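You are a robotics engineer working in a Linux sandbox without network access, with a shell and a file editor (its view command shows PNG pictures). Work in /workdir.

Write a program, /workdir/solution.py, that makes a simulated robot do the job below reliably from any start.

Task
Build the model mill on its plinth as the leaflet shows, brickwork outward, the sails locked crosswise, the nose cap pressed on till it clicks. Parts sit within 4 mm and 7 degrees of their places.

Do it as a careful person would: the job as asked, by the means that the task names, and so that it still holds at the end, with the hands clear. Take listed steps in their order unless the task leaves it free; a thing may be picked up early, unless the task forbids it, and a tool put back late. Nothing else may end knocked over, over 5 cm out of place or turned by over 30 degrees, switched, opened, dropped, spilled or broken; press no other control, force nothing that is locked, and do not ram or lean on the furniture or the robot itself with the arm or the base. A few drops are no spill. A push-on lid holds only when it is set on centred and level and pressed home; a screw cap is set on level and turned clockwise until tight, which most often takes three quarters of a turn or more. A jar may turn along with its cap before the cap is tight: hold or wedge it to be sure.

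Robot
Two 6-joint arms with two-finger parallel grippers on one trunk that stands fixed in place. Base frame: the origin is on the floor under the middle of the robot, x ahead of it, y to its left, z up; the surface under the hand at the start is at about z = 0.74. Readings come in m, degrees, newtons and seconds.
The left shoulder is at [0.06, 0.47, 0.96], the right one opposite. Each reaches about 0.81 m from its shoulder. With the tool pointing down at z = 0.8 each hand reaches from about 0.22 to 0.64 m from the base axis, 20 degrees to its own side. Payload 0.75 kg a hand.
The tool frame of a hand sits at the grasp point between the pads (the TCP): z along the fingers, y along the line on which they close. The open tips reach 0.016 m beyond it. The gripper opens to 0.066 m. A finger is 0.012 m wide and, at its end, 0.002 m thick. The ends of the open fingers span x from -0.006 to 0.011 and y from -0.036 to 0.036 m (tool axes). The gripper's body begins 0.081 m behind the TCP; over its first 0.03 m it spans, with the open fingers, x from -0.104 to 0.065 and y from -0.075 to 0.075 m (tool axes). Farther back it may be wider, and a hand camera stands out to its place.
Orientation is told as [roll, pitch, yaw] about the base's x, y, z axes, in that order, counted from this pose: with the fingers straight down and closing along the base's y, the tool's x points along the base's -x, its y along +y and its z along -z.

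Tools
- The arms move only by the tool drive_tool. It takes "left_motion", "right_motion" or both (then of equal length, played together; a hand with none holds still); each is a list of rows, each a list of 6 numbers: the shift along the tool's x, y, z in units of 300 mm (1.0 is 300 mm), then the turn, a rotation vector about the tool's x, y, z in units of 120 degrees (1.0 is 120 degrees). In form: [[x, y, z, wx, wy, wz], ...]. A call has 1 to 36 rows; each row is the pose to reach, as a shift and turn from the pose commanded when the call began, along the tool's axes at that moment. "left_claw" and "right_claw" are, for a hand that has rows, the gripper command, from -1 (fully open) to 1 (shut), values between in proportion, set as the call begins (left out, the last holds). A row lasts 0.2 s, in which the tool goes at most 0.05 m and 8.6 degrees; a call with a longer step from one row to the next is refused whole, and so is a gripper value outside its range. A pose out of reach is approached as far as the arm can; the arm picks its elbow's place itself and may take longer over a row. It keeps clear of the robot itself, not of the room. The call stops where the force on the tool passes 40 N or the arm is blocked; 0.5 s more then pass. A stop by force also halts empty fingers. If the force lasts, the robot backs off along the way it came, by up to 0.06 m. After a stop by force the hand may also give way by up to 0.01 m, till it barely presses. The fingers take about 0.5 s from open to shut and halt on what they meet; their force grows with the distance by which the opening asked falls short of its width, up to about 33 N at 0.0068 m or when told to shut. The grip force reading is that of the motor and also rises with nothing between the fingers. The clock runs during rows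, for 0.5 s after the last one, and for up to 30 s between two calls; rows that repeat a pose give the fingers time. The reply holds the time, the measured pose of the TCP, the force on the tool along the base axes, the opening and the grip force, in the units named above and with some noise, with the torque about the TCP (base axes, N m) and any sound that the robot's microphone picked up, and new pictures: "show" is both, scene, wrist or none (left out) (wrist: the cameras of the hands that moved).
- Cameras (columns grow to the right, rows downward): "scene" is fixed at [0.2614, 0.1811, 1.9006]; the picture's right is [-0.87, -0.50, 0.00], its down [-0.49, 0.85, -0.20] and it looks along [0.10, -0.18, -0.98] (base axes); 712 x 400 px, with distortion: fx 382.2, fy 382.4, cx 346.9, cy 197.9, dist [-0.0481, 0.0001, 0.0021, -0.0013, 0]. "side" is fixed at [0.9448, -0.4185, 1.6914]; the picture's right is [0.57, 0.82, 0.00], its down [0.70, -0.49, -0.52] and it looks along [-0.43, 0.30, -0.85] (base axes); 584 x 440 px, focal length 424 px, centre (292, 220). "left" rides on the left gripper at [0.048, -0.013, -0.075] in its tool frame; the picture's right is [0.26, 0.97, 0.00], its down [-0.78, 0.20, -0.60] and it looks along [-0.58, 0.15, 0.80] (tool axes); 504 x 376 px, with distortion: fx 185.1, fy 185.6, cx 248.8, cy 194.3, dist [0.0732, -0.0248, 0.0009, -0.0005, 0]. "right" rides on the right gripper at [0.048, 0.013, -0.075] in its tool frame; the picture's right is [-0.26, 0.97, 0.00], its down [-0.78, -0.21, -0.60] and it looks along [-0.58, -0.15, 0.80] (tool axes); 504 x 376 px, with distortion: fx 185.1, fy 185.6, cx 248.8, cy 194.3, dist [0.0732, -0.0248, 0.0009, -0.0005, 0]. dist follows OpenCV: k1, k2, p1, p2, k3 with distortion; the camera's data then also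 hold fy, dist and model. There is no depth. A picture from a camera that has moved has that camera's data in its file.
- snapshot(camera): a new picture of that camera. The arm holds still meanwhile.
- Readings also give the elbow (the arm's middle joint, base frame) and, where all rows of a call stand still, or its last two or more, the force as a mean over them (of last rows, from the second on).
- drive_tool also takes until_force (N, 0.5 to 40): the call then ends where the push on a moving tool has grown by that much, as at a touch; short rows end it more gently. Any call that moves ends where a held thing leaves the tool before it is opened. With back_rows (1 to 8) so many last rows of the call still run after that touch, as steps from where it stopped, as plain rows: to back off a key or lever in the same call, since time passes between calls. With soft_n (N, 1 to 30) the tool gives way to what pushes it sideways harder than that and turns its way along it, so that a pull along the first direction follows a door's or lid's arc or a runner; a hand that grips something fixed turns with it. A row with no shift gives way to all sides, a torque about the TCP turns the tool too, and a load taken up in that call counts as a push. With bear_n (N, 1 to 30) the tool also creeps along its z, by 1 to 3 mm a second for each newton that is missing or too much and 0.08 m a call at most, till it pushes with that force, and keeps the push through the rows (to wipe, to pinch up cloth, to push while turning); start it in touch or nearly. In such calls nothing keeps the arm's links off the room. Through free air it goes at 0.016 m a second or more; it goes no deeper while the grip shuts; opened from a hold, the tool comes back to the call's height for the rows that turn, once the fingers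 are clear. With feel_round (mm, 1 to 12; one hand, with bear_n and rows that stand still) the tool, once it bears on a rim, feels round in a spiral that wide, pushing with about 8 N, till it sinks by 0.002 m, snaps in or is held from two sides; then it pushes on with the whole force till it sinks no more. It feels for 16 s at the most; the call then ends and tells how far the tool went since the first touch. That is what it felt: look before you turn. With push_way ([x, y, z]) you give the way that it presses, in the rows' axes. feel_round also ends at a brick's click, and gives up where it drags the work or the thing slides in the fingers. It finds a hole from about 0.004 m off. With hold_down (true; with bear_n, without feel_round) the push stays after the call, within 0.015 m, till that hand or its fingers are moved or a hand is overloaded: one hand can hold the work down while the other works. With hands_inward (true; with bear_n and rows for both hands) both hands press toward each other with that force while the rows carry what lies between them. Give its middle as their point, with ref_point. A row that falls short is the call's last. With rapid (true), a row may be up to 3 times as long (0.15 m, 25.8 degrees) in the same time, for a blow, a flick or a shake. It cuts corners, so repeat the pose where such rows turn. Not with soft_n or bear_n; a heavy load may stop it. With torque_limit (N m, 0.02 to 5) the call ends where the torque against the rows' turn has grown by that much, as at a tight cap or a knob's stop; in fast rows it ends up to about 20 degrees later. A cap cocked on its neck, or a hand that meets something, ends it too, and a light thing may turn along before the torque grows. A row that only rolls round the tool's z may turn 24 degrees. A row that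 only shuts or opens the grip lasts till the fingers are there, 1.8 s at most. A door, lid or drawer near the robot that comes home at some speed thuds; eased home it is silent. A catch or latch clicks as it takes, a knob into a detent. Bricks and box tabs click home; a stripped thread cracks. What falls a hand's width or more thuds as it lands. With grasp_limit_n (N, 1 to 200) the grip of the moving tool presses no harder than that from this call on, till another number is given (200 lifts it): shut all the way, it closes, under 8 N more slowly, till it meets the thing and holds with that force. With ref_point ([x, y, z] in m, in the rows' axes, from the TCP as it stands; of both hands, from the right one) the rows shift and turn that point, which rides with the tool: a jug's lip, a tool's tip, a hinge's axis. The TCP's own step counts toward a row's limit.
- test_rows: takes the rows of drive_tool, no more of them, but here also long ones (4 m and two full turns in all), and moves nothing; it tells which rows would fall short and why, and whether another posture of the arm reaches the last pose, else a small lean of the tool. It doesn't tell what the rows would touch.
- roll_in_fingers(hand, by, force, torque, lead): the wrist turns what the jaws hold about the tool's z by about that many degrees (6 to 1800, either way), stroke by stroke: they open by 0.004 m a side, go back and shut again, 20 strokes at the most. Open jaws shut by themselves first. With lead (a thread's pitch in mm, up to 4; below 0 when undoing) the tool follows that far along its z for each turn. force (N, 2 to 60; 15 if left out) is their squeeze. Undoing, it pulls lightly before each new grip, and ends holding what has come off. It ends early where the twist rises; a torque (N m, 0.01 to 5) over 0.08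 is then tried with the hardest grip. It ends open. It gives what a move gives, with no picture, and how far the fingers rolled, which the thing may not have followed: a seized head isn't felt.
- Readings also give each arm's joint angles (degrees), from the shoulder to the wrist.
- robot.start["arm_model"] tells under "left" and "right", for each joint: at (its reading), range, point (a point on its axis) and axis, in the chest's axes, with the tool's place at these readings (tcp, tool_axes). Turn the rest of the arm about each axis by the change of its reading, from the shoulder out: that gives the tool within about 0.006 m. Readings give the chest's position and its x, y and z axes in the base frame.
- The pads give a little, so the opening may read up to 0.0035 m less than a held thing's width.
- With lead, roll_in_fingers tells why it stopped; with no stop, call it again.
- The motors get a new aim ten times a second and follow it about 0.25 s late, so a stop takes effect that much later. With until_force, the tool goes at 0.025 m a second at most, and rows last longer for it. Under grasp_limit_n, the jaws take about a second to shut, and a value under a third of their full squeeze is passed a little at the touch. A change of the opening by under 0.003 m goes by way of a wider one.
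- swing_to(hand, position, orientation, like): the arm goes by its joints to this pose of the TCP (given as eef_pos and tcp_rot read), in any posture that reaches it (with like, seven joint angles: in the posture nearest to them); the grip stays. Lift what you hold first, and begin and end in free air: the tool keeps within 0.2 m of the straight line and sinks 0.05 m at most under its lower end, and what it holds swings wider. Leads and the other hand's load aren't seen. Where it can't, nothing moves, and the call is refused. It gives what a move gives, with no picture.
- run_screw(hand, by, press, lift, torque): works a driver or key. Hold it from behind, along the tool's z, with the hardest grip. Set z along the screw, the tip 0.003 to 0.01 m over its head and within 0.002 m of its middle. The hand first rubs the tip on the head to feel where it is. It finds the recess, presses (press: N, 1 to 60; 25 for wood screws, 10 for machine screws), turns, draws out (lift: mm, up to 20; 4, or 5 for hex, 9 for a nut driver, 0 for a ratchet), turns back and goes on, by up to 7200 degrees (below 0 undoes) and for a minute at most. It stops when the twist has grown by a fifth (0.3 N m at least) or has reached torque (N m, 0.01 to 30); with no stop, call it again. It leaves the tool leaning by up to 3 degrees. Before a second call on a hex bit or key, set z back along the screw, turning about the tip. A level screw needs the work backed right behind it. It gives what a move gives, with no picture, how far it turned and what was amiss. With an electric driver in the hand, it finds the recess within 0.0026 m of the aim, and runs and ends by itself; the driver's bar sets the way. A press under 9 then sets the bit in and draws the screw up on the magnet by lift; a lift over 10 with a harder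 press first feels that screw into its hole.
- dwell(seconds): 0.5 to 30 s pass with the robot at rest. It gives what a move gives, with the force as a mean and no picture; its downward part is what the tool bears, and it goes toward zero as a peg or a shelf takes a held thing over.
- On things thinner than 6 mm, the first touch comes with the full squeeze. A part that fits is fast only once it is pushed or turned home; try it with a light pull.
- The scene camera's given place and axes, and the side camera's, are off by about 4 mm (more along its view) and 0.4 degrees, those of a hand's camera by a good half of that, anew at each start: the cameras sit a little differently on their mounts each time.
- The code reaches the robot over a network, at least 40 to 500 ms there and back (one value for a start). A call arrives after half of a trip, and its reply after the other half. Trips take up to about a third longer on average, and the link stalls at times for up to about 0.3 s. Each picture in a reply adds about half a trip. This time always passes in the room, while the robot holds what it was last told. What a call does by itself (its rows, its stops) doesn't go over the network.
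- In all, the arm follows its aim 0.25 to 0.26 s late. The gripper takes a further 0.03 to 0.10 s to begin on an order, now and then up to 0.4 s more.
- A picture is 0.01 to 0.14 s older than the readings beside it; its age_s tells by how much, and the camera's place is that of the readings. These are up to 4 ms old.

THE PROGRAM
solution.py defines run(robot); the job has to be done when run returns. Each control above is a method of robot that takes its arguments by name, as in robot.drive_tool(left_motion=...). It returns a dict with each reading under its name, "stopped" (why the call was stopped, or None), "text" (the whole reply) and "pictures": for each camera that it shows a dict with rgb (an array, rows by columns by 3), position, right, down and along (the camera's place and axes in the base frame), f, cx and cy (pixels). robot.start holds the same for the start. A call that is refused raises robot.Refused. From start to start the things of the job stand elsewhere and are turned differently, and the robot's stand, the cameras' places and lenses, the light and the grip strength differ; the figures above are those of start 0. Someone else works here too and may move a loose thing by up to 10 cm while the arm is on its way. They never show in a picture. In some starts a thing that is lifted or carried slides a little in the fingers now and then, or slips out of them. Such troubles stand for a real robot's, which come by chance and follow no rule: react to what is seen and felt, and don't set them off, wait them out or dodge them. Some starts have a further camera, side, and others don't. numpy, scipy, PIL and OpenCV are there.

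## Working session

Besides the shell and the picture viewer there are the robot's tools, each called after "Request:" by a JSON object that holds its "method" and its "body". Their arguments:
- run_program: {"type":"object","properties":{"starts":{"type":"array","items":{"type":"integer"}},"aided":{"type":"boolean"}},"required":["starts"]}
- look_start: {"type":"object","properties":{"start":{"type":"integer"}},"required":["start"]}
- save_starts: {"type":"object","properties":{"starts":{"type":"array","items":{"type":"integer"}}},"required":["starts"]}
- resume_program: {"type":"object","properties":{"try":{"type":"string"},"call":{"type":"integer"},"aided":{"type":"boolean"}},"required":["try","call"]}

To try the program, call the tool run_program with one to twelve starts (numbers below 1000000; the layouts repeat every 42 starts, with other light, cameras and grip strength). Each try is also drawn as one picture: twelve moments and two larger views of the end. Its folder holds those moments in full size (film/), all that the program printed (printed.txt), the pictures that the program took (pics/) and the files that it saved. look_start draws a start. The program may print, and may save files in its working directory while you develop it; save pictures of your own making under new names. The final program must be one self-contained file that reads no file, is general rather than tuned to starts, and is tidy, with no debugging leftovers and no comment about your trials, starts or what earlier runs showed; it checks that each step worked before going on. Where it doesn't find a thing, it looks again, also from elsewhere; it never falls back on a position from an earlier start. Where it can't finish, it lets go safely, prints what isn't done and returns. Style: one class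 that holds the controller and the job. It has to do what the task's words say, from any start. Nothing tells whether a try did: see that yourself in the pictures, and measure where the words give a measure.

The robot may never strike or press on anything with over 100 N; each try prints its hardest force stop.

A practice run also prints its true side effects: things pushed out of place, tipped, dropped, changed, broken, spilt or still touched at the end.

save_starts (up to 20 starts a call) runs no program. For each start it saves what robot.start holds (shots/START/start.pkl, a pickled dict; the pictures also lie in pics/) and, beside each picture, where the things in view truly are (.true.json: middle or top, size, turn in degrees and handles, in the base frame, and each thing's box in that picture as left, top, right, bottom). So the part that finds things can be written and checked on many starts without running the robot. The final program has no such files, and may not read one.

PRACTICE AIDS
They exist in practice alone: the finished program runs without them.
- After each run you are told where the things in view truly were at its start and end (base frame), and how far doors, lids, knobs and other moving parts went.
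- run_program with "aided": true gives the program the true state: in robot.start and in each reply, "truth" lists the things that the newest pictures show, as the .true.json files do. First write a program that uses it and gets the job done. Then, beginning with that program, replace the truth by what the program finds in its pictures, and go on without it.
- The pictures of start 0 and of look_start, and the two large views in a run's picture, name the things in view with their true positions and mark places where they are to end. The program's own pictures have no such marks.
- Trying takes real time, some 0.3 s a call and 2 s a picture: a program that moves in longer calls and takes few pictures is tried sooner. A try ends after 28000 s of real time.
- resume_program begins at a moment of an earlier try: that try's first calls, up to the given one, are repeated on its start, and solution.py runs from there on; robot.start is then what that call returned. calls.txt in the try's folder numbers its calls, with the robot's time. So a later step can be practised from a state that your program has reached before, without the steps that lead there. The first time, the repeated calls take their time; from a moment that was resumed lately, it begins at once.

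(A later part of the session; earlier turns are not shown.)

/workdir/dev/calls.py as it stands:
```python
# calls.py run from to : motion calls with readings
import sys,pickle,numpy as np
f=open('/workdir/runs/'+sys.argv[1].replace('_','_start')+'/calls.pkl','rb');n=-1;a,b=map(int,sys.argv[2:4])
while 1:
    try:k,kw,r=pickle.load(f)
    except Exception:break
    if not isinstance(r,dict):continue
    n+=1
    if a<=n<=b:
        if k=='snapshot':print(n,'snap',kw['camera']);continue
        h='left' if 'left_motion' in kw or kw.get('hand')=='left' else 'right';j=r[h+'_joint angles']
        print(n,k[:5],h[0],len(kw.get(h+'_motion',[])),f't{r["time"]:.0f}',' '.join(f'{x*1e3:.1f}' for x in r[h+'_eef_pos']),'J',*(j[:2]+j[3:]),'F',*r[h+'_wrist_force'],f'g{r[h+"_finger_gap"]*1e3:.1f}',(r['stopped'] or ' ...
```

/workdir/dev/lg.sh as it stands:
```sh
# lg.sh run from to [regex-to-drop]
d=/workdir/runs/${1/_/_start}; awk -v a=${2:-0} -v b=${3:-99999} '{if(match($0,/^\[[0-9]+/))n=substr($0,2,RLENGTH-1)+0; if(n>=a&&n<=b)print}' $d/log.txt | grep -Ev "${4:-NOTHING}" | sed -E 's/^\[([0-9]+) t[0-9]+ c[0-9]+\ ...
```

Request:
{"method": "run_program", "body": {"starts": [43,45,48,49,53,55,56,61,63,66,74,77]}}

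```text
start 43: the program ran to its end; ended at 2510 s after 1193 calls; force stops 0; side effects: none; picture: runs/021_start43/film.png
truly, at the start (base frame, m): door wall middle [0.32, 0.265, 0.782], turned -30.0 degrees; window wall middle [0.32, 0.165, 0.782], turned -30.0 degrees; window wall middle [0.32, 0.215, 0.782], turned -30.0 degrees; window wall middle [0.32, 0.315, 0.782], turned -30.0 degrees; doorstep block middle [0.285, 0.093, 0.763], turned 158.0 degrees; gallery deck middle [0.463, 0.304, 0.768], turned 58.0 degrees; gallery railing middle [0.33, -0.255, 0.768], turned 0.0 degrees; gallery railing middle [0.33, -0.3, 0.768], turned 0.0 degrees; gallery railing middle [0.33, -0.345, 0.768], turned 0.0 degrees; gallery railing middle [0.33, -0.39, 0.768], turned 0.0 degrees; wide storey middle [0.54, 0.16, 0.778], turned -90.0 degrees; medium storey middle [0.558, -0.225, 0.778], turned 11.0 degrees; narrow storey middle [0.403, 0.125, 0.778], turned 82.0 degrees; mill head middle [0.459, -0.15, 0.767], turned -90.0 degrees; mill roof middle [0.56, 0.06, 0.771], turned 0.0 degrees; mill fantail middle [0.56, -0.045, 0.775], turned -90.0 degrees
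truly, at the end (base frame, m): door wall middle [0.396, -0.005, 0.786], turned -90.0 degrees; window wall middle [0.435, -0.045, 0.786], turned 0.0 degrees; doorstep block middle [0.377, -0.006, 0.768], turned -90.0 degrees; gallery deck middle [0.436, -0.006, 0.826], turned -1.0 degrees; gallery railing middle [0.435, -0.065, 0.833], turned 179.0 degrees; gallery railing middle [0.377, -0.005, 0.833], turned -91.0 degrees; gallery railing middle [0.436, 0.053, 0.833], turned -1.0 degrees; gallery railing middle [0.495, -0.007, 0.833], turned -91.0 degrees; wide storey middle [0.436, -0.006, 0.852], turned -91.0 degrees; medium storey middle [0.436, -0.006, 0.889], turned 179.0 degrees; narrow storey middle [0.436, -0.006, 0.926], turned 89.0 degrees; mill head middle [0.43, -0.006, 0.952], turned -91.0 degrees; mill roof middle [0.436, -0.006, 0.976], turned 89.0 degrees; mill fantail middle [0.49, -0.007, 0.972], turned 179.0 degrees; thrust bead middle [0.41, 0.035, 0.832], turned 59.0 degrees; brown sail stock middle [0.603, -0.353, 0.751], turned 35.0 degrees
TIME

start 45: the program ran to its end; ended at 1988 s after 1382 calls; force stops 0; side effects: none; picture: runs/021_start45/film.png
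truly, at the start (base frame, m): door wall middle [0.37, 0.315, 0.782], turned -30.0 degrees; window wall middle [0.37, 0.215, 0.782], turned -30.0 degrees; window wall middle [0.37, 0.265, 0.782], turned -30.0 degrees; window wall middle [0.37, 0.365, 0.782], turned -30.0 degrees; doorstep block middle [0.445, 0.328, 0.763], turned 10.0 degrees; gallery deck middle [0.397, 0.524, 0.758], turned 8.0 degrees; gallery railing middle [0.38, -0.205, 0.768], turned 0.0 degrees; gallery railing middle [0.38, -0.25, 0.768], turned 0.0 degrees; gallery railing middle [0.38, -0.295, 0.768], turned 0.0 degrees; gallery railing middle [0.38, -0.34, 0.768], turned 0.0 degrees; wide storey middle [0.669, 0.323, 0.774], turned -72.0 degrees; medium storey middle [0.35, -0.096, 0.778], turned 61.0 degrees; narrow storey middle [0.472, 0.237, 0.778], turned -70.0 degrees; mill head middle [0.509, -0.1, 0.767], turned -90.0 degrees; mill roof middle [0.347, 0.067, 0.77], turned 19.0 degrees; mill fantail middle [0.61, 0.005, 0.775], turned -90.0 degrees
truly, at the end (base frame, m): door wall middle [0.446, 0.045, 0.786], turned -90.0 degrees; window wall middle [0.526, 0.045, 0.787], turned 90.0 degrees; window wall middle [0.485, 0.006, 0.786], turned 0.0 degrees; window wall middle [0.486, 0.084, 0.786], turned 180.0 degrees; doorstep block middle [0.428, 0.045, 0.768], turned -90.0 degrees; gallery deck middle [0.488, 0.044, 0.826], turned 90.0 degrees; gallery railing middle [0.488, 0.103, 0.833], turned 0.0 degrees; gallery railing middle [0.547, 0.045, 0.833], turned -90.0 degrees; gallery railing middle [0.429, 0.045, 0.833], turned -90.0 degrees; gallery railing middle [0.488, -0.015, 0.833], turned 180.0 degrees; wide storey middle [0.488, 0.044, 0.853], turned -179.0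 degrees; medium storey middle [0.488, 0.044, 0.89], turned 3.0 degrees; narrow storey middle [0.488, 0.044, 0.927], turned 4.0 degrees; mill head middle [0.481, 0.044, 0.952], turned -85.0 degrees; mill roof middle [0.487, 0.044, 0.977], turned -85.0 degrees; mill fantail middle [0.541, 0.049, 0.973], turned 5.0 degrees
The mill is built.

start 48: the program ran to its end; ended at 1776 s after 1137 calls; force stops 0; side effects: none; picture: runs/021_start48/film.png
truly, at the start (base frame, m): door wall middle [0.37, 0.315, 0.782], turned -30.0 degrees; window wall middle [0.37, 0.215, 0.782], turned -30.0 degrees; window wall middle [0.37, 0.265, 0.782], turned -30.0 degrees; window wall middle [0.37, 0.365, 0.782], turned -30.0 degrees; doorstep block middle [0.416, 0.152, 0.763], turned 155.0 degrees; gallery deck middle [0.557, 0.45, 0.768], turned 32.0 degrees; gallery railing middle [0.38, -0.205, 0.768], turned 0.0 degrees; gallery railing middle [0.38, -0.25, 0.768], turned 0.0 degrees; gallery railing middle [0.38, -0.295, 0.768], turned 0.0 degrees; gallery railing middle [0.38, -0.34, 0.768], turned 0.0 degrees; wide storey middle [0.469, 0.308, 0.778], turned 90.0 degrees; medium storey middle [0.35, -0.086, 0.778], turned 87.0 degrees; narrow storey middle [0.452, 0.23, 0.778], turned -18.0 degrees; mill head middle [0.509, -0.1, 0.767], turned -90.0 degrees; mill roof middle [0.622, 0.199, 0.77], turned -6.0 degrees; mill fantail middle [0.61, 0.005, 0.775], turned -90.0 degrees
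truly, at the end (base frame, m): door wall middle [0.446, 0.046, 0.786], turned -90.0 degrees; window wall middle [0.485, 0.085, 0.786], turned -180.0 degrees; window wall middle [0.524, 0.046, 0.786], turned 90.0 degrees; window wall middle [0.485, 0.007, 0.786], turned 0.0 degrees; doorstep block middle [0.427, 0.046, 0.768], turned -90.0 degrees; gallery deck middle [0.485, 0.046, 0.826], turned 90.0 degrees; gallery railing middle [0.485, 0.105, 0.833], turned 0.0 degrees; gallery railing middle [0.544, 0.047, 0.833], turned -90.0 degrees; gallery railing middle [0.426, 0.046, 0.833], turned -90.0 degrees; gallery railing middle [0.485, -0.012, 0.833], turned -180.0 degrees; wide storey middle [0.485, 0.046, 0.852], turned 179.0 degrees; medium storey middle [0.485, 0.046, 0.889], turned 88.0 degrees; narrow storey middle [0.485, 0.047, 0.926], turned 87.0 degrees; mill head middle [0.478, 0.047, 0.952], turned -93.0 degrees; mill roof middle [0.484, 0.047, 0.976], turned 87.0 degrees; mill fantail middle [0.539, 0.044, 0.972], turned -3.0 degrees
The mill is built.

start 49: the program ran to its end; ended at 2053 s after 1022 calls; force stops 0; side effects: none; picture: runs/021_start49/film.png
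truly, at the start (base frame, m): door wall middle [0.42, 0.265, 0.782], turned -30.0 degrees; window wall middle [0.42, 0.165, 0.782], turned -30.0 degrees; window wall middle [0.42, 0.215, 0.782], turned -30.0 degrees; window wall middle [0.42, 0.315, 0.782], turned -30.0 degrees; doorstep block middle [0.4, 0.446, 0.754], turned 15.0 degrees; gallery deck middle [0.675, 0.331, 0.768], turned 142.0 degrees; gallery railing middle [0.43, -0.255, 0.768], turned 0.0 degrees; gallery railing middle [0.43, -0.3, 0.768], turned 0.0 degrees; gallery railing middle [0.43, -0.345, 0.768], turned 0.0 degrees; gallery railing middle [0.43, -0.39, 0.768], turned 0.0 degrees; wide storey middle [0.624, 0.188, 0.778], turned 159.0 degrees; medium storey middle [0.356, -0.211, 0.778], turned -171.0 degrees; narrow storey middle [0.494, 0.24, 0.778], turned -103.0 degrees; mill head middle [0.559, -0.15, 0.767], turned -90.0 degrees; mill roof middle [0.518, 0.139, 0.77], turned 81.0 degrees; mill fantail middle [0.66, -0.045, 0.775], turned -90.0 degrees
truly, at the end (base frame, m): window wall middle [0.535, -0.044, 0.786], turned 0.0 degrees; window wall middle [0.574, -0.005, 0.786], turned -90.0 degrees; doorstep block middle [0.477, -0.005, 0.768], turned -90.0 degrees; gallery deck middle [0.535, -0.006, 0.826], turned 89.0 degrees; gallery railing middle [0.535, 0.053, 0.833], turned -1.0 degrees; gallery railing middle [0.593, -0.006, 0.833], turned 89.0 degrees; gallery railing middle [0.534, -0.065, 0.833], turned 180.0 degrees; gallery railing middle [0.476, -0.005, 0.833], turned -90.0 degrees; wide storey middle [0.534, -0.006, 0.852], turned -180.0 degrees; medium storey middle [0.535, -0.006, 0.889], turned 90.0 degrees; narrow storey middle [0.535, -0.006, 0.926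], turned 0.0 degrees; mill head middle [0.529, -0.006, 0.952], turned -89.0 degrees; mill roof middle [0.518, 0.139, 0.77], turned 81.0 degrees; mill fantail middle [0.712, 0.014, 0.748], turned 45.0 degrees; thrust bead middle [0.342, 0.124, 0.746], turned 104.0 degrees; brown sail stock middle [0.728, -0.33, 0.751], turned 134.0 degrees
Not done: fantail, roof, ring, dark sail, light sail, nose cap.

start 53: the program ran to its end; ended at 1606 s after 980 calls; force stops 0; side effects: none; picture: runs/021_start53/film.png
truly, at the start (base frame, m): door wall middle [0.37, 0.265, 0.782], turned -30.0 degrees; window wall middle [0.37, 0.165, 0.782], turned -30.0 degrees; window wall middle [0.37, 0.215, 0.782], turned -30.0 degrees; window wall middle [0.37, 0.315, 0.782], turned -30.0 degrees; doorstep block middle [0.399, 0.404, 0.762], turned -99.0 degrees; gallery deck middle [0.559, 0.351, 0.768], turned -107.0 degrees; gallery railing middle [0.38, -0.255, 0.768], turned 0.0 degrees; gallery railing middle [0.38, -0.3, 0.768], turned 0.0 degrees; gallery railing middle [0.38, -0.345, 0.768], turned 0.0 degrees; gallery railing middle [0.38, -0.39, 0.768], turned 0.0 degrees; wide storey middle [0.568, 0.212, 0.778], turned -21.0 degrees; medium storey middle [0.567, -0.221, 0.778], turned -99.0 degrees; narrow storey middle [0.472, 0.209, 0.778], turned -56.0 degrees; mill head middle [0.509, -0.15, 0.767], turned -90.0 degrees; mill roof middle [0.61, 0.06, 0.771], turned 0.0 degrees; mill fantail middle [0.61, -0.045, 0.775], turned -90.0 degrees
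truly, at the end (base frame, m): door wall middle [0.444, -0.005, 0.786], turned -90.0 degrees; window wall middle [0.522, -0.006, 0.786], turned 90.0 degrees; window wall middle [0.483, -0.045, 0.786], turned 0.0 degrees; window wall middle [0.484, 0.034, 0.786], turned -180.0 degrees; doorstep block middle [0.426, -0.005, 0.768], turned -90.0 degrees; gallery deck middle [0.483, -0.005, 0.826], turned -90.0 degrees; gallery railing middle [0.483, 0.054, 0.833], turned 0.0 degrees; gallery railing middle [0.542, -0.005, 0.833], turned -90.0 degrees; gallery railing middle [0.424, -0.005, 0.833], turned -90.0 degrees; gallery railing middle [0.483, -0.064, 0.833], turned -180.0 degrees; wide storey middle [0.483, -0.005, 0.852], turned 0.0 degrees; medium storey middle [0.483, -0.005, 0.889], turned 0.0 degrees; narrow storey middle [0.483, -0.005, 0.926], turned 0.0 degrees; mill head middle [0.477, -0.005, 0.952], turned -90.0 degrees; mill roof middle [0.609, 0.059, 0.771], turned 0.0 degrees; mill fantail middle [0.608, -0.046, 0.775], turned -91.0 degrees
Not done: fantail, roof, ring, dark sail, light sail, nose cap.

start 55: the program ran to its end; ended at 2020 s after 1288 calls; force stops 0; side effects: none; picture: runs/021_start55/film.png
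truly, at the start (base frame, m): door wall middle [0.42, 0.265, 0.782], turned -30.0 degrees; window wall middle [0.42, 0.165, 0.782], turned -30.0 degrees; window wall middle [0.42, 0.215, 0.782], turned -30.0 degrees; window wall middle [0.42, 0.315, 0.782], turned -30.0 degrees; doorstep block middle [0.449, 0.402, 0.763], turned -5.0 degrees; gallery deck middle [0.629, 0.323, 0.768], turned -128.0 degrees; gallery railing middle [0.43, -0.255, 0.768], turned 0.0 degrees; gallery railing middle [0.43, -0.3, 0.768], turned 0.0 degrees; gallery railing middle [0.43, -0.345, 0.768], turned 0.0 degrees; gallery railing middle [0.43, -0.39, 0.768], turned 0.0 degrees; wide storey middle [0.64, 0.16, 0.778], turned -90.0 degrees; medium storey middle [0.39, -0.018, 0.778], turned 38.0 degrees; narrow storey middle [0.441, 0.457, 0.767], turned 170.0 degrees; mill head middle [0.559, -0.15, 0.767], turned -90.0 degrees; mill roof middle [0.66, 0.06, 0.771], turned 0.0 degrees; mill fantail middle [0.66, -0.045, 0.775], turned -90.0 degrees
truly, at the end (base frame, m): door wall middle [0.496, -0.004, 0.787], turned -90.0 degrees; window wall middle [0.535, 0.035, 0.786], turned 180.0 degrees; window wall middle [0.535, -0.044, 0.786], turned 0.0 degrees; window wall middle [0.574, -0.004, 0.786], turned 90.0 degrees; doorstep block middle [0.477, -0.004, 0.768], turned -90.0 degrees; gallery deck middle [0.536, -0.004, 0.826], turned 90.0 degrees; gallery railing middle [0.536, 0.055, 0.833], turned 0.0 degrees; gallery railing middle [0.536, -0.063, 0.833], turned 180.0 degrees; gallery railing middle [0.477, -0.004, 0.833], turned -90.0 degrees; gallery railing middle [0.595, -0.004, 0.833], turned -90.0 degrees; wide storey middle [0.536, -0.004, 0.853], turned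 -92.0 degrees; medium storey middle [0.536, -0.004, 0.889], turned 87.0 degrees; narrow storey middle [0.536, -0.004, 0.926], turned -4.0 degrees; mill head middle [0.53, -0.003, 0.952], turned -95.0 degrees; mill roof middle [0.536, -0.004, 0.976], turned -95.0 degrees; mill fantail middle [0.59, -0.009, 0.972], turned 175.0 degrees
The mill is built.

start 56: the program ran to its end; ended at 1582 s after 846 calls; force stops 0; side effects: none; picture: runs/021_start56/film.png
truly, at the start (base frame, m): door wall middle [0.42, 0.365, 0.782], turned -30.0 degrees; window wall middle [0.42, 0.265, 0.782], turned -30.0 degrees; window wall middle [0.42, 0.315, 0.782], turned -30.0 degrees; window wall middle [0.42, 0.415, 0.782], turned -30.0 degrees; doorstep block middle [0.463, 0.469, 0.763], turned 37.0 degrees; gallery deck middle [0.689, 0.41, 0.768], turned 3.0 degrees; gallery railing middle [0.43, -0.155, 0.768], turned 0.0 degrees; gallery railing middle [0.43, -0.2, 0.768], turned 0.0 degrees; gallery railing middle [0.43, -0.245, 0.768], turned 0.0 degrees; gallery railing middle [0.43, -0.29, 0.768], turned 0.0 degrees; wide storey middle [0.585, 0.286, 0.778], turned -48.0 degrees; medium storey middle [0.394, -0.101, 0.778], turned 87.0 degrees; narrow storey middle [0.529, 0.406, 0.778], turned -33.0 degrees; mill head middle [0.559, -0.05, 0.767], turned -90.0 degrees; mill roof middle [0.66, 0.16, 0.771], turned 0.0 degrees; mill fantail middle [0.66, 0.055, 0.775], turned -90.0 degrees
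truly, at the end (base frame, m): doorstep block middle [0.477, 0.095, 0.768], turned -90.0 degrees; gallery deck middle [0.535, 0.096, 0.826], turned 0.0 degrees; gallery railing middle [0.476, 0.097, 0.833], turned 90.0 degrees; gallery railing middle [0.594, 0.096, 0.833], turned -90.0 degrees; gallery railing middle [0.535, 0.037, 0.833], turned 0.0 degrees; gallery railing middle [0.535, 0.155, 0.833], turned 0.0 degrees; wide storey middle [0.535, 0.096, 0.853], turned 0.0 degrees; medium storey middle [0.535, 0.097, 0.89], turned 180.0 degrees; narrow storey middle [0.535, 0.096, 0.926], turned 90.0 degrees; mill head middle [0.528, 0.096, 0.952], turned -90.0 degrees; mill roof middle [0.66, 0.16, 0.771], turned 0.0 degrees; mill fantail middle [0.66, 0.055, 0.775], turned -90.0 degrees; thrust bead middle [0.326, 0.332, 0.746], turned 106.0 degrees; brown sail stock middle [0.688, -0.299, 0.762], turned -32.0 degrees; pale sail stock middle [0.555, -0.21, 0.773], turned -90.0 degrees; nose cap middle [0.319, 0.113, 0.75], turned -88.0 degrees
Not done: fantail, roof, ring, dark sail, light sail, nose cap.

start 61: the program ran to its end; ended at 2225 s after 1433 calls; force stops 0; side effects: none; picture: runs/021_start61/film.png
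truly, at the start (base frame, m): door wall middle [0.32, 0.265, 0.782], turned -30.0 degrees; window wall middle [0.32, 0.165, 0.782], turned -30.0 degrees; window wall middle [0.32, 0.215, 0.782], turned -30.0 degrees; window wall middle [0.32, 0.315, 0.782], turned -30.0 degrees; doorstep block middle [0.295, 0.447, 0.752], turned 65.0 degrees; gallery deck middle [0.484, 0.326, 0.768], turned -71.0 degrees; gallery railing middle [0.33, -0.255, 0.768], turned 0.0 degrees; gallery railing middle [0.33, -0.3, 0.768], turned 0.0 degrees; gallery railing middle [0.33, -0.345, 0.768], turned 0.0 degrees; gallery railing middle [0.33, -0.39, 0.768], turned 0.0 degrees; wide storey middle [0.535, 0.127, 0.778], turned -27.0 degrees; medium storey middle [0.304, -0.485, 0.767], turned 14.0 degrees; narrow storey middle [0.261, 0.376, 0.778], turned -15.0 degrees; mill head middle [0.459, -0.15, 0.767], turned -90.0 degrees; mill roof middle [0.277, 0.095, 0.77], turned -114.0 degrees; mill fantail middle [0.56, -0.045, 0.775], turned -90.0 degrees
truly, at the end (base frame, m): door wall middle [0.396, -0.005, 0.786], turned -90.0 degrees; window wall middle [0.435, -0.044, 0.786], turned 0.0 degrees; window wall middle [0.435, 0.034, 0.786], turned 180.0 degrees; window wall middle [0.475, -0.005, 0.787], turned 90.0 degrees; doorstep block middle [0.378, -0.005, 0.768], turned -90.0 degrees; gallery deck middle [0.438, -0.005, 0.826], turned 0.0 degrees; gallery railing middle [0.438, 0.054, 0.833], turned 180.0 degrees; gallery railing middle [0.379, -0.004, 0.833], turned 90.0 degrees; gallery railing middle [0.438, -0.063, 0.833], turned 0.0 degrees; gallery railing middle [0.497, -0.005, 0.833], turned -90.0 degrees; wide storey middle [0.438, -0.004, 0.853], turned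 -91.0 degrees; medium storey middle [0.438, -0.004, 0.89], turned -91.0 degrees; narrow storey middle [0.438, -0.004, 0.926], turned 88.0 degrees; mill head middle [0.432, -0.004, 0.952], turned -92.0 degrees; mill roof middle [0.438, -0.004, 0.976], turned -92.0 degrees; mill fantail middle [0.492, -0.006, 0.973], turned 178.0 degrees
The mill is built.

start 63: the program ran to its end; ended at 1872 s after 1091 calls; force stops 0; side effects: none; picture: runs/021_start63/film.png
truly, at the start (base frame, m): door wall middle [0.37, 0.365, 0.782], turned -30.0 degrees; window wall middle [0.37, 0.265, 0.782], turned -30.0 degrees; window wall middle [0.37, 0.315, 0.782], turned -30.0 degrees; window wall middle [0.37, 0.415, 0.782], turned -30.0 degrees; doorstep block middle [0.428, 0.212, 0.763], turned 87.0 degrees; gallery deck middle [0.654, 0.4, 0.766], turned 105.0 degrees; gallery railing middle [0.38, -0.155, 0.768], turned 0.0 degrees; gallery railing middle [0.38, -0.2, 0.768], turned 0.0 degrees; gallery railing middle [0.38, -0.245, 0.768], turned 0.0 degrees; gallery railing middle [0.38, -0.29, 0.768], turned 0.0 degrees; wide storey middle [0.59, 0.26, 0.778], turned -90.0 degrees; medium storey middle [0.315, -0.04, 0.778], turned 11.0 degrees; narrow storey middle [0.494, 0.283, 0.778], turned 138.0 degrees; mill head middle [0.509, -0.05, 0.767], turned -90.0 degrees; mill roof middle [0.61, 0.16, 0.771], turned 0.0 degrees; mill fantail middle [0.61, 0.055, 0.775], turned -90.0 degrees
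truly, at the end (base frame, m): window wall middle [0.486, 0.056, 0.786], turned 0.0 degrees; doorstep block middle [0.427, 0.095, 0.768], turned -90.0 degrees; gallery deck middle [0.487, 0.096, 0.826], turned 89.0 degrees; gallery railing middle [0.488, 0.155, 0.833], turned -1.0 degrees; gallery railing middle [0.546, 0.095, 0.833], turned -91.0 degrees; gallery railing middle [0.486, 0.037, 0.833], turned -1.0 degrees; gallery railing middle [0.428, 0.097, 0.833], turned -90.0 degrees; wide storey middle [0.487, 0.096, 0.853], turned 88.0 degrees; medium storey middle [0.487, 0.096, 0.89], turned -2.0 degrees; narrow storey middle [0.486, 0.096, 0.927], turned -92.0 degrees; mill head middle [0.364, 0.038, 0.797], turned -64.0 degrees; mill roof middle [0.382, 0.284, 0.777], turned -106.0 degrees; mill fantail middle [0.369, 0.047, 0.753], turned -72.0 degrees; brown sail stock middle [0.623, -0.23, 0.762], turned 88.0 degrees; pale sail stock middle [0.505, -0.21, 0.773], turned -90.0 degrees; nose cap middle [0.292, 0.3, 0.749], turned -9.0 degrees
Not done: ring, dark sail, light sail, nose cap.

start 66: the program ran to its end; ended at 689 s after 432 calls; force stops 0; side effects: tm rail1 is still touched; picture: runs/021_start66/film.png
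truly, at the start (base frame, m): door wall middle [0.37, 0.265, 0.782], turned -30.0 degrees; window wall middle [0.37, 0.165, 0.782], turned -30.0 degrees; window wall middle [0.37, 0.215, 0.782], turned -30.0 degrees; window wall middle [0.37, 0.315, 0.782], turned -30.0 degrees; doorstep block middle [0.638, 0.338, 0.763], turned 43.0 degrees; gallery deck middle [0.5, 0.393, 0.768], turned -89.0 degrees; gallery railing middle [0.38, -0.255, 0.768], turned 0.0 degrees; gallery railing middle [0.38, -0.3, 0.768], turned 0.0 degrees; gallery railing middle [0.38, -0.345, 0.768], turned 0.0 degrees; gallery railing middle [0.38, -0.39, 0.768], turned 0.0 degrees; wide storey middle [0.59, 0.16, 0.778], turned -90.0 degrees; medium storey middle [0.375, -0.132, 0.778], turned -73.0 degrees; narrow storey middle [0.541, 0.266, 0.778], turned 45.0 degrees; mill head middle [0.509, -0.15, 0.767], turned -90.0 degrees; mill roof middle [0.453, 0.247, 0.77], turned 36.0 degrees; mill fantail middle [0.61, -0.045, 0.775], turned -90.0 degrees
truly, at the end (base frame, m): door wall middle [0.445, -0.005, 0.787], turned -90.0 degrees; window wall middle [0.485, -0.044, 0.786], turned 0.0 degrees; window wall middle [0.524, -0.004, 0.786], turned 90.0 degrees; window wall middle [0.485, 0.034, 0.786], turned -180.0 degrees; doorstep block middle [0.427, -0.005, 0.768], turned -89.0 degrees; gallery deck middle [0.485, -0.005, 0.826], turned 1.0 degrees; gallery railing middle [0.544, -0.004, 0.833], turned -89.0 degrees; gallery railing middle [0.488, 0.053, 0.861], turned 180.0 degrees; gallery railing middle [0.38, -0.345, 0.768], turned 0.0 degrees; gallery railing middle [0.38, -0.39, 0.768], turned 0.0 degrees; wide storey middle [0.59, 0.16, 0.778], turned -90.0 degrees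; medium storey middle [0.375, -0.132, 0.778], turned -73.0 degrees; narrow storey middle [0.541, 0.266, 0.778], turned 45.0 degrees; mill head middle [0.509, -0.15, 0.767], turned -90.0 degrees; mill roof middle [0.453, 0.247, 0.77], turned 36.0 degrees; mill fantail middle [0.61, -0.045, 0.775], turned -90.0 degrees
  r = _umath_linalg.det(a, signature=signature)
EXC ~~^^^^^^^^^^^^^^^^^^^^^^^^
    raise LinAlgError("SVD did not converge")
numpy.linalg.LinAlgError: SVD did not converge

start 74: the program ran to its end; ended at 2024 s after 1077 calls; force stops 0; side effects: none; picture: runs/021_start74/film.png
truly, at the start (base frame, m): door wall middle [0.42, 0.265, 0.782], turned -30.0 degrees; window wall middle [0.42, 0.165, 0.782], turned -30.0 degrees; window wall middle [0.42, 0.215, 0.782], turned -30.0 degrees; window wall middle [0.42, 0.315, 0.782], turned -30.0 degrees; doorstep block middle [0.56, 0.427, 0.752], turned 131.0 degrees; gallery deck middle [0.6, 0.295, 0.768], turned -90.0 degrees; gallery railing middle [0.43, -0.255, 0.768], turned 0.0 degrees; gallery railing middle [0.43, -0.3, 0.768], turned 0.0 degrees; gallery railing middle [0.43, -0.345, 0.768], turned 0.0 degrees; gallery railing middle [0.43, -0.39, 0.768], turned 0.0 degrees; wide storey middle [0.625, 0.143, 0.778], turned 1.0 degrees; medium storey middle [0.363, -0.024, 0.778], turned -3.0 degrees; narrow storey middle [0.554, 0.188, 0.778], turned 99.0 degrees; mill head middle [0.559, -0.15, 0.767], turned -90.0 degrees; mill roof middle [0.711, 0.247, 0.759], turned -94.0 degrees; mill fantail middle [0.66, -0.045, 0.775], turned -90.0 degrees
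truly, at the end (base frame, m): window wall middle [0.535, 0.034, 0.786], turned -180.0 degrees; window wall middle [0.536, -0.045, 0.786], turned 0.0 degrees; doorstep block middle [0.477, -0.006, 0.768], turned -90.0 degrees; gallery deck middle [0.536, -0.006, 0.826], turned -90.0 degrees; gallery railing middle [0.477, -0.007, 0.833], turned -89.0 degrees; gallery railing middle [0.536, -0.065, 0.833], turned -180.0 degrees; gallery railing middle [0.535, 0.053, 0.833], turned 0.0 degrees; gallery railing middle [0.595, -0.006, 0.833], turned -89.0 degrees; wide storey middle [0.536, -0.006, 0.852], turned 0.0 degrees; medium storey middle [0.536, -0.006, 0.889], turned 90.0 degrees; narrow storey middle [0.536, -0.006, 0.926], turned 90.0 degrees; mill head middle [0.529, -0.007, 0.952], turned -90.0 degrees; mill roof middle [0.711, 0.247, 0.759], turned -94.0 degrees; mill fantail middle [0.66, -0.045, 0.775], turned -90.0 degrees; thrust bead middle [0.469, -0.215, 0.757], turned 94.0 degrees; brown sail stock middle [0.647, -0.335, 0.762], turned 78.0 degrees
Not done: fantail, roof, ring, dark sail, light sail, nose cap.

start 77: the program ran to its end; ended at 2509 s after 1204 calls; force stops 0; side effects: none; picture: runs/021_start77/film.png
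truly, at the start (base frame, m): door wall middle [0.37, 0.315, 0.782], turned -30.0 degrees; window wall middle [0.37, 0.215, 0.782], turned -30.0 degrees; window wall middle [0.37, 0.265, 0.782], turned -30.0 degrees; window wall middle [0.37, 0.365, 0.782], turned -30.0 degrees; doorstep block middle [0.325, 0.508, 0.752], turned 91.0 degrees; gallery deck middle [0.501, 0.384, 0.768], turned -71.0 degrees; gallery railing middle [0.38, -0.205, 0.768], turned 0.0 degrees; gallery railing middle [0.38, -0.25, 0.768], turned 0.0 degrees; gallery railing middle [0.38, -0.295, 0.768], turned 0.0 degrees; gallery railing middle [0.38, -0.34, 0.768], turned 0.0 degrees; wide storey middle [0.344, 0.132, 0.778], turned -37.0 degrees; medium storey middle [0.374, -0.151, 0.778], turned 164.0 degrees; narrow storey middle [0.461, 0.178, 0.778], turned 57.0 degrees; mill head middle [0.509, -0.1, 0.767], turned -90.0 degrees; mill roof middle [0.672, 0.331, 0.759], turned -122.0 degrees; mill fantail middle [0.61, 0.005, 0.775], turned -90.0 degrees
truly, at the end (base frame, m): door wall middle [0.446, 0.046, 0.786], turned -90.0 degrees; window wall middle [0.485, 0.089, 0.77], turned 0.0 degrees; window wall middle [0.524, 0.046, 0.786], turned 90.0 degrees; window wall middle [0.485, 0.006, 0.786], turned 0.0 degrees; doorstep block middle [0.427, 0.046, 0.768], turned -90.0 degrees; gallery deck middle [0.485, 0.052, 0.826], turned 180.0 degrees; gallery railing middle [0.486, 0.111, 0.833], turned 0.0 degrees; gallery railing middle [0.544, 0.052, 0.833], turned -90.0 degrees; gallery railing middle [0.426, 0.053, 0.833], turned -90.0 degrees; gallery railing middle [0.485, -0.007, 0.833], turned 180.0 degrees; wide storey middle [0.486, 0.053, 0.852], turned -1.0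 degrees; medium storey middle [0.486, 0.053, 0.889], turned 89.0 degrees; narrow storey middle [0.486, 0.053, 0.926], turned 89.0 degrees; mill head middle [0.48, 0.053, 0.952], turned -91.0 degrees; mill roof middle [0.487, 0.053, 0.976], turned 90.0 degrees; mill fantail middle [0.54, 0.052, 0.972], turned -1.0 degrees
TIME
```

```bash
cd /workdir; for d in runs/021_start*; do echo "== $d"; grep -E "TROUBLE|SOUND|END|REFUSED" $d/log.txt | sed -E 's/^\[([0-9]+) t([0-9]+) c[0-9]+\] +/\1 /; s/TROUBLE (the )?//; s/ add\/.*\// </' | cut -c1-110 | awk '{k=$0; sub(/^[0-9]+ /,"",k); if(k==p){n++}else{if(n)printf " x%d",n+1; printf "%s%s",(NR>1?"; ":""),$0; n=0}; p=k} END{print ""}'; done
```

```text
== runs/021_start43
597 medium storey is not where the hand is <close_on; 604 medium storey is not where it was seen <inspect; 946 a pose was out of reach <check_move;    SOUND 948 heard: thud; 955 ring is not where it was seen <inspect; 1001 ring was not found <search x5; 1193 END 16 roof 326
== runs/021_start45
815 ring does not go home <press_home; 995 dark sail does not go in <pass_gate x3;    SOUND 1368 heard: snap; 1382 END 20 nose cap 266
== runs/021_start48
184 left arm does not reach that far <follow; 437 left railing is not where the hand is <close_on;    SOUND 1123 heard: snap; 1137 END 20 nose cap 266
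== runs/021_start49
137 left arm does not reach that far <follow; 479 right arm does not reach that far <follow; 513 right railing is not where the hand is <close_on x3; 551 left arm does not reach that far <follow; 563 right railing is not where the hand is <close_on; 949 fingers missed the fantail <close_on x2; 977 fantail is not where it was seen <inspect; 990 no grasp was found for the fantail <choose_pick x7; 1022 END 14 head 283
== runs/021_start53
303 left window wall does not sit in its place <fit; 483 left railing is not where the hand is <close_on; 818 fantail sticks in its holder <draw_out x10; 980 END 14 head 266
== runs/021_start55
1030 ring does not go home <press_home;    SOUND 1275 heard: snap; 1288 END 20 nose cap 267
== runs/021_start56
86 fantail left the left hand <check_move; 215 left arm does not reach that far <follow; 844 no grasp was found for the fantail <choose_pick x10; 846 END 14 head 267
== runs/021_start61
238 right window wall does not go in <pass_gate x2; 532 doorstep is not where the hand is <close_on; 539 doorstep is not where it was seen <inspect; 1237 light sail does not go home <press_home x2;    SOUND 1420 heard: snap; 1433 END 20 nose cap 287
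== runs/021_start63
900 ring does not sit in its place <fit; 916 fingers missed the ring <close_on; 952 ring is not where it was seen <inspect; 968 ring is not where the hand is <close_on; 974 ring is not where it was seen <inspect x4;    SOUND 1036 heard: thud, thud; 1036 ring left the left hand <check_move;    SOUND 1037 heard: thud, thud; 1088 ring was not found <search; 1091 END 16 roof 333
== runs/021_start66
432 END 7 back railing 268
== runs/021_start74
249 door wall does not sit in its place <fit; 333 doorstep is not where the hand is <close_on x2; 360 doorstep is not where it was seen <inspect; 416 doorstep does not go home <press_home; 903 fingers missed the fantail <close_on x2; 938 fantail left the right hand <check_move; 960 fingers missed the fantail <close_on; 979 fantail left the right hand <check_move; 1000 fingers missed the fantail <close_on x5; 1077 END 14 head 274
== runs/021_start77
244 fingers missed the left window wall <close_on; 286 left window wall is not where the hand is <close_on x2; 506 deck does not go in <pass_gate x2; 1204 ring does not sit in its place <fit; 1204 END 16 roof 263
```

View /workdir/runs/021_start48/film.png

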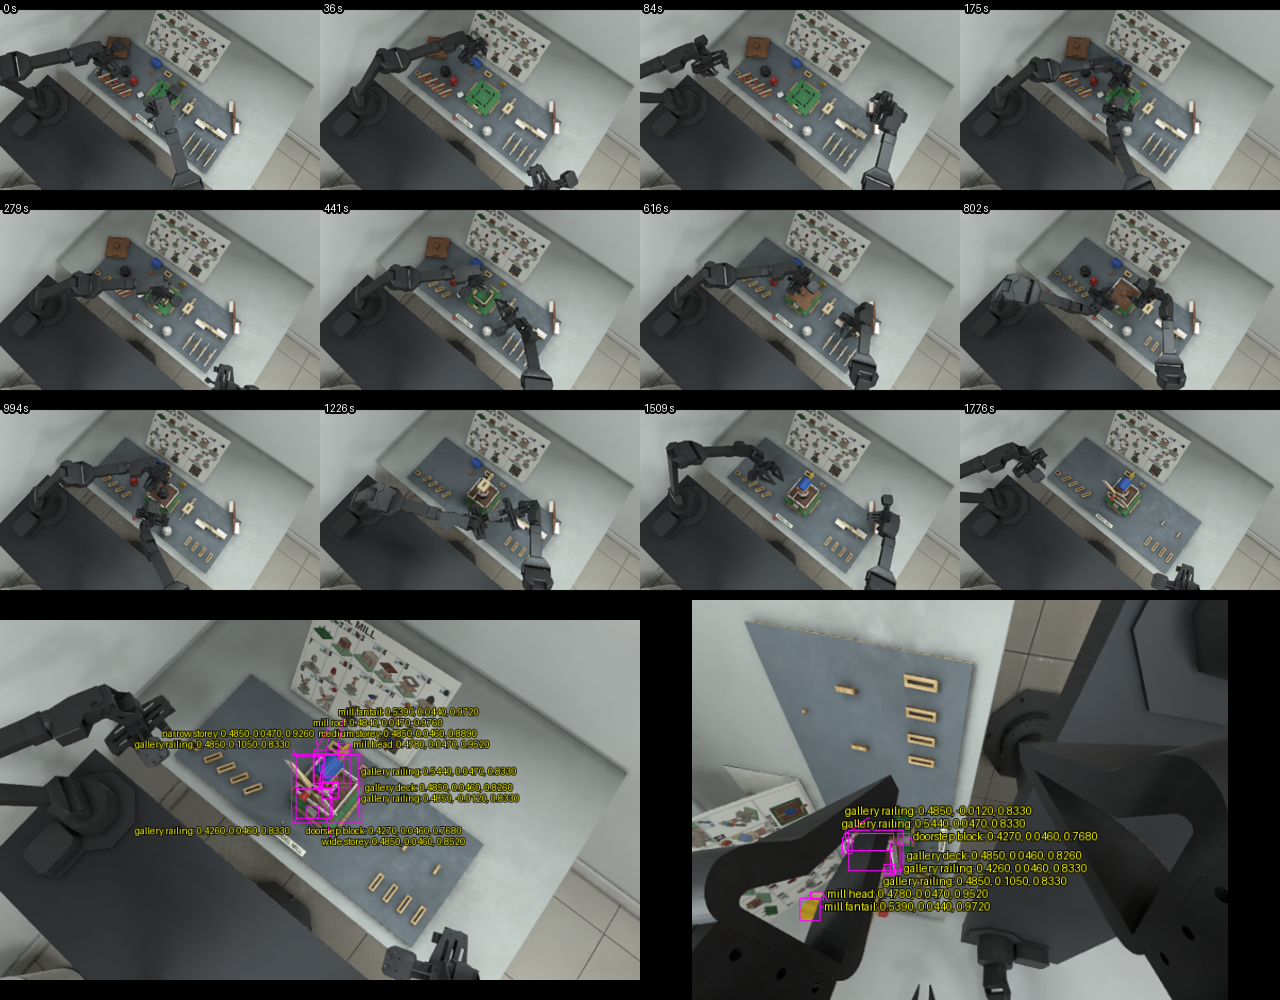

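```bash
cd /workdir
for d in 43 45 48 49 53 55 56 61 63 74 77; do echo "== $d"; grep -A40 -E "take .* fantail" runs/021_start$d/log.txt | grep -E "take .* fantail|took|TROUBLE|change|inspect fant" | head -7 | sed -E 's/^\[([0-9]+) t[0-9]+ c[0-9]+\] +/\1 /; s/-0\.0/0/g; s/\.0\b//g; s/ add\/.*//' | cut -c1-120; done
```

```text
== 43
769 take right fantail cost 0.5 w 4 slant 0 at [0 0 24] dir [0.7 0 -0.7]
785 took gap 3 2.8 [2.5 0.8 -0.8 0 3 0.5]
832 took gap 44.9 44.9 [0.1 -0.7 -0.1 0.1 0 0]
== 45
654 take right fantail cost 12.3 w 4 slant 18 at [-16.1 -0.2 23.9] dir [0.8 -0.3 -0.5]
668 took gap 4.9 2.9 [0.5 0.2 -2.3 -15.5 4.2 -0.1]
668 change pass [-113.4 -106.8 87.7] up [0.4 0 0.9]
673 take left fantail cost 12.3 w 4 slant 0 at [10 0 17] dir [-0.7 0 -0.7]
686 took gap 3 3 [-0.5 0 -1 -0.2 3.5 -0.4]
720 took gap 52.7 52.7 [0.6 -0.1 -0.4 -0.5 -1.1 -0.2]
== 48
729 take right fantail cost 12.1 w 4 slant -18 at [-16.2 -0.2 23.8] dir [0.7 -0.3 -0.7]
748 took gap 5.1 2.7 [1.9 -0.9 -1.1 17.5 0.6 0.6]
748 change pass [-113.4 -106.9 147.7] up [0.4 0 0.9]
753 take left fantail cost 12.1 w 4 slant 0 at [10 0 17] dir [-0.7 0 -0.7]
773 took gap 2.8 2.8 [-0.4 -0.1 0.6 0.2 2.3 -0.1]
823 took gap 46.3 46.3 [-0.2 0 -0.4 -1 0 -0.4]
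== 49
938 take right fantail cost 12.4 w 4 slant 27 at [-17.4 0.5 24.7] dir [0.8 -0.5 -0.4]
949 took gap 0 0 
949 TROUBLE the fingers missed the fantail
956 inspect fantail 0.85 [0.3 0.4 0.4 0.1 0.3 -0.3] at [134.8 -39.5 24.8] up [0 0 1]
956 take right fantail cost 13.6 w 4 slant 18 at [-17.7 0.4 24.9] dir [0.8 -0.3 -0.5]
970 took gap 0.3 0.3 
970 TROUBLE the fingers missed the fantail
== 53
805 take right fantail cost 5 w 4 slant 9 at [-3.7 0 29.8] dir [0.9 -0.2 -0.5]
818 took gap 4.1 17.4 
818 TROUBLE the fantail sticks in its holder
818 take right fantail cost 5.5 w 4 slant 9 at [-3.7 0 29.8] dir [0.9 -0.2 -0.5]
835 took gap 4.1 16.5 
835 TROUBLE the fantail sticks in its holder
840 inspect fantail 0.80 [4.4 -2.7 0.1 -1.5 -2.5 -1.2] at [134.1 -41 26.1] up [0 0 1]
== 55
843 take right fantail cost 11.6 w 4 slant 18 at [-16.1 -0.2 23.9] dir [0.8 -0.3 -0.5]
859 took gap 4.9 3.2 [-3.4 -0.6 -0.6 -18.9 2.8 0.2]
904 took gap 52.8 52.8 [0.2 -0.3 -0.3 0.2 0.2 0.2]
== 56
70 take left fantail cost 29.3 w 4 slant -27 at [17.1 0.5 25] dir [-0.4 -0.5 -0.8]
86 took gap 6.5 0.2 
86 TROUBLE the fantail left the left hand
103 took gap 4.9 4.9 [-1 0 -1.8 -0.4 0.8 -0.4]
152 took gap 5.1 5.1 [-4.5 -0.2 -1 -0.6 -1.2 -0.2]
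== 61
1002 take right fantail cost 0.7 w 4 slant 0 at [0 0 24] dir [0.7 0 -0.7]
1014 took gap 2.7 2.7 [-0.5 0.3 1.4 0 -0.6 0.2]
1057 took gap 52.6 52.6 [0.5 -0.2 -1.2 -0.3 -0.4 -0.3]
== 63
69 take left fantail cost 16.7 w 37 slant 9 at [-0.5 -1.4 17.5] dir [-0.2 -0.5 -0.9]
84 took gap 36.8 37.1 [1.1 0.1 0.9 -2.4 1 0.5]
84 change lay [-45.6 285 5.8] up [0 0.9 0.3]
103 took gap 4.9 4.9 [0.1 -0.1 0.7 0.4 0.2 -0.3]
775 take left fantail cost 17.2 w 37 slant 0 at [0 4.3 21.2] dir [0 -1 -0.3]
785 took gap 35.9 35.9 [-0.3 -0.2 0.1 0.5 -0.1 0]
821 took gap 45 45 [-0.5 -0.3 -0.3 1 0.1 0.5]
== 74
889 take right fantail cost 13 w 4 slant 27 at [-17.4 0.5 24.7] dir [0.8 -0.5 -0.4]
903 took gap 0 0 
903 TROUBLE the fingers missed the fantail
910 inspect fantail 0.83 [1.4 -0.4 -0.3 0.4 -1.4 -0.1] at [135.5 -39.1 24.2] up [0 0 1]
910 take right fantail cost 13.7 w 4 slant 27 at [-17.4 0.5 24.7] dir [0.8 -0.5 -0.4]
918 took gap 0.1 0.1 
918 TROUBLE the fingers missed the fantail
== 77
1019 take right fantail cost 12.1 w 4 slant -18 at [-16.2 -0.2 23.8] dir [0.7 -0.3 -0.7]
1035 took gap 5.3 3 [-0.6 -0.3 -0.2 11.3 4.8 -1.3]
1035 change pass [-113.4 -106.9 147.7] up [0.4 0 0.9]
1041 take left fantail cost 12.1 w 4 slant 0 at [10 0 17] dir [-0.7 0 -0.7]
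1055 took gap 3 3 [-1.2 -0.3 -1.3 0 4.2 -0.6]
1100 took gap 54.8 54.8 [-0.7 -1.1 2.4 0.9 0.8 0.9]
1100 change pass [-112.6 29.4 152.1] up [0.3 0.1 0.9]
```

```bash
cd /workdir; bash dev/lg.sh 021_74 889 980 | grep -v "look" ; bash dev/lg.sh 021_74 889 903;  bash dev/lg.sh 021_53 805 818; python3 dev/calls.py 021_53 811 818; cat dev/show.py; cat tmp/fk_all.txt | grep -o "^st[0-9]* \[[^]]*\]\|fant:[a-z0-9-]*\|FAIL [a-z]*" | tr '\n' ' ' | sed 's/ st/\nst/g' | sed -E 's/\[ *0\.([0-9]{2})[0-9]* +(-?0\.[0-9]{2})[0-9 ]*\]/\1,\2/' | tr '\n' ';'
```

```text
889 left [-.2 0 -.1 -.3 .5 -.4] base [-.3 .1 .1 .5 -.2 -.2]
889 DONE head [-.3 -.8 1.6 0 0 -.5]
889 STEP fantail
889 take right fantail cost 13 w 4 slant 27 at [-17.4 .5 24.7] dir [.8 -.5 -.4]
903 took gap 0 0 
903 TROUBLE the fingers missed the fantail add/fetch/pick_up/take/take/close_on
905 STEP fantail
910 inspect fantail .83 [1.4 -.4 -.3 .4 -1.4 -.1] at [135.5 -39.1 24.2] up [0 0 1]
910 take right fantail cost 13.7 w 4 slant 27 at [-17.4 .5 24.7] dir [.8 -.5 -.4]
918 took gap .1 .1 
918 TROUBLE the fingers missed the fantail add/fetch/pick_up/take/take/close_on
920 STEP fantail
925 inspect fantail .84 [.9 .1 -.4 -.3 -.4 0] at [135.2 -39 24.1] up [0 0 1]
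925 take right fantail cost 16.5 w 4 slant 27 at [-15.9 -.4 23.8] dir [.8 -.5 -.4]
938 took gap 4.8 0 
938 TROUBLE the fantail left the right hand add/fetch/pick_up/take/take/draw_out/glide/follow/send/check_move
938 STEP fantail
938 search fantail
948 found .74 [135.7 -36.7 25.3] up [0 0 1]
948 take right fantail cost 17.8 w 4 slant 27 at [-17.4 .5 24.7] dir [.8 -.5 -.4]
960 took gap .1 .1 
960 TROUBLE the fingers missed the fantail add/fetch/pick_up/take/take/close_on
962 STEP fantail
966 inspect fantail .81 [-.8 .5 -2.7 .3 -7.8 .1] at [134.6 -40.4 24.8] up [0 0 1]
966 take right fantail cost 18.7 w 4 slant 27 at [-15.9 -.4 23.8] dir [.8 -.5 -.4]
979 took gap 4.5 0 
979 TROUBLE the fantail left the right hand add/fetch/pick_up/take/take/draw_out/glide/follow/send/check_move
979 STEP fantail
979 search fantail
889 look l narrstor:.85 head:.85
889 left [-.2 0 -.1 -.3 .5 -.4] base [-.3 .1 .1 .5 -.2 -.2]
889 DONE head [-.3 -.8 1.6 0 0 -.5]
889 STEP fantail
889 take right fantail cost 13 w 4 slant 27 at [-17.4 .5 24.7] dir [.8 -.5 -.4]
893 look r backwall:.15 righrail:.21 fant:.79
896 look r fant:.71
898 look r fant:.75
903 took gap 0 0 
903 TROUBLE the fingers missed the fantail add/fetch/pick_up/take/take/close_on
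805 look l narrstor:.77 head:.75
805 left [.1 .1 0 -.2 .4 -.6] base [.4 .6 .3 -.2 -.5 .5]
805 DONE head [-.7 3 1.2 -.8 .1 .1]
805 STEP fantail
805 take right fantail cost 5 w 4 slant 9 at [-3.7 0 29.8] dir [.9 -.2 -.5]
808 look r backrail:.25 righwall:.39 fant:.74
810 look r fant:.76
812 look r deck:.50 righwall:.48 fant:.73
818 took gap 4.1 17.4 
818 TROUBLE the fantail sticks in its holder add/fetch/pick_up/take/take/draw_out
818 STEP fantail
818 take right fantail cost 5.5 w 4 slant 9 at [-3.7 0 29.8] dir [.9 -.2 -.5]
811 drive r 4 t1348 608.7 -58.7 805.0 J 25.2 64.9 50.4 71.8 47.0 -103.2 F -6.2 -2.8 1.3 g16.5 
812 snap right
813 drive r 3 t1350 609.5 -58.7 803.6 J 25.2 65.2 50.3 72.0 46.8 -103.3 F 3.7 1.7 -1.2 g16.5 
814 drive r 1 t1352 609.0 -58.3 804.1 J 25.2 65.2 50.2 72.0 47.0 -103.4 F 2.7 1.3 0.2 g4.1 
815 drive r 5 t1353 607.4 -60.0 805.3 J 25.1 64.6 50.6 70.5 47.4 -101.9 F 10.0 4.1 -5.5 g4.2 
816 drive r 3 t1355 607.5 -60.1 805.6 J 25.1 64.6 50.6 70.6 47.4 -101.9 F -4.7 -1.0 -0.5 g4.2 
817 drive r 1 t1356 607.0 -59.9 805.8 J 25.1 64.6 50.5 70.6 47.6 -101.9 F -4.2 -2.1 -0.2 g17.4 
818 drive r 7 t1358 602.8 -89.6 822.3 J 22.5 58.7 59.4 72.7 48.7 -106.6 F 7.3 3.4 -2.3 g17.4 
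# show.py run n[:x,y,w,h,scale][o] ...   raw pictures (o: overlay) of call numbers
import sys,pickle,cv2,numpy as np,glob
d=glob.glob('/workdir/runs/'+sys.argv[1].replace('_','_start'))[0];f=open(d+'/calls.pkl','rb');L=[]
while 1:
    try:c=pickle.load(f)
    except Exception:break
    if isinstance(c[2],dict):L.append(c)
n0=L[0][1].get('n',0)
I=[]
for a in sys.argv[2:]:
    o=a.endswith('o');a=a.rstrip('o');n,*c=a.split(':');n=int(n)
    im=cv2.imread(f'{d}/ov/{n:04d}.jpg') if o else (255*(cv2.imdecode(list(L[n-n0][2]['pictures'].values())[0]['rgb'],1)[...,::-1]/255)**.8).astype(np.uint8);k=2 if o else 1
    x,y,w,h,s=map(float,c[0].split(',')) if c else (0,0,im.shape[1]/k,im.shape[0]/k,1)
    im=cv2.resize(im[int(y*k):int((y+h)*k),int(x*k):int((x+w)*k)],None,fx=s/k,fy=s/k,interpolation=cv2.INTER_CUBIC if s>k else cv2.INTER_AREA);cv2.putText(im,str(n),(3,14),0,.5,(0,255,255),1);I.append(im)
h=max(i.shape[0] for i in I);w=max(i.shape[1] for i in I);cols=min(len(I),max(1,1520//w));O=np.zeros((h*-(-len(I)//cols),w*cols,3),np.uint8)
for k,i in enumerate(I):O[k//cols*h:k//cols*h+i.shape[0],k%cols*w:k%cols*w+i.shape[1]]=i
cv2.imwrite('/workdir/tmp/a.png',O)
st0 52,-0.00 fant:r13sk27w4;st1 41,0.00;st2 53,0.00 FAIL backrail fant:r20sk27w4;st3 46,0.03 FAIL narrstor fant:r8sk9w4;st4 47,0.09 fant:l17sk-18w37 fant:l10w37;st5 43,-0.00 FAIL backwall;st6 46,0.04 fant:r12sk-18w4 FAIL nosecap;st7 52,0.00 fant:r13sk27w4;st8 42,0.00;st9 42,-0.01 FAIL backwall FAIL righwall FAIL widestor;st10 52,-0.00 fant:r14sk27w4;st11 47,-0.00;st12 52,0.00 fant:r14sk27w4;st13 52,-0.00 fant:r13sk27w4;st14 53,0.10 fant:l31sk-27w4 fant:l10w37;st15 47,-0.00 FAIL widestor FAIL narrstor;st16 48,0.00 fant:r7sk9w4;st17 42,-0.01;st18 42,-0.01;st19 42,-0.00;st20 52,0.00 fant:r13sk27w4;st21 46,0.08 fant:l17sk-18w37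 fant:l10w37;st22 52,0.00 fant:r14sk27w4;st23 47,-0.00;st24 48,-0.01 fant:r6sk9w4;st25 47,0.04 fant:r12sk18w4;st26 52,-0.00 FAIL widestor fant:r11sk18w4;st27 51,0.09 fant:l28sk-18w4 fant:l10w37;st28 52,0.00 FAIL widestor fant:r12sk27w4;st29 51,0.00 fant:r13sk27w4;st30 52,0.00 fant:r13sk27w4 FAIL nosecap;st31 47,0.00;st32 52,0.00 fant:r15sk27w4;st33 52,0.09 fant:l31sk-27w4 fant:l10w37;st34 47,0.04 fant:r12sk-18w4;st35 46,0.04 fant:r11sk18w4;st36 47,0.04 fant:r12sk18w4;st37 53,-0.00 fant:r14sk27w4 FAIL roof;st38 43,0.05 fant:r7sk9w4;st39 47,0.04 fant:r12sk-18w4;st40 52,-0.00 FAIL backwall FAIL righwall fant:r13sk27w4;st41 47,0.09 fant:l17sk9w37 fant:l10w37 
```

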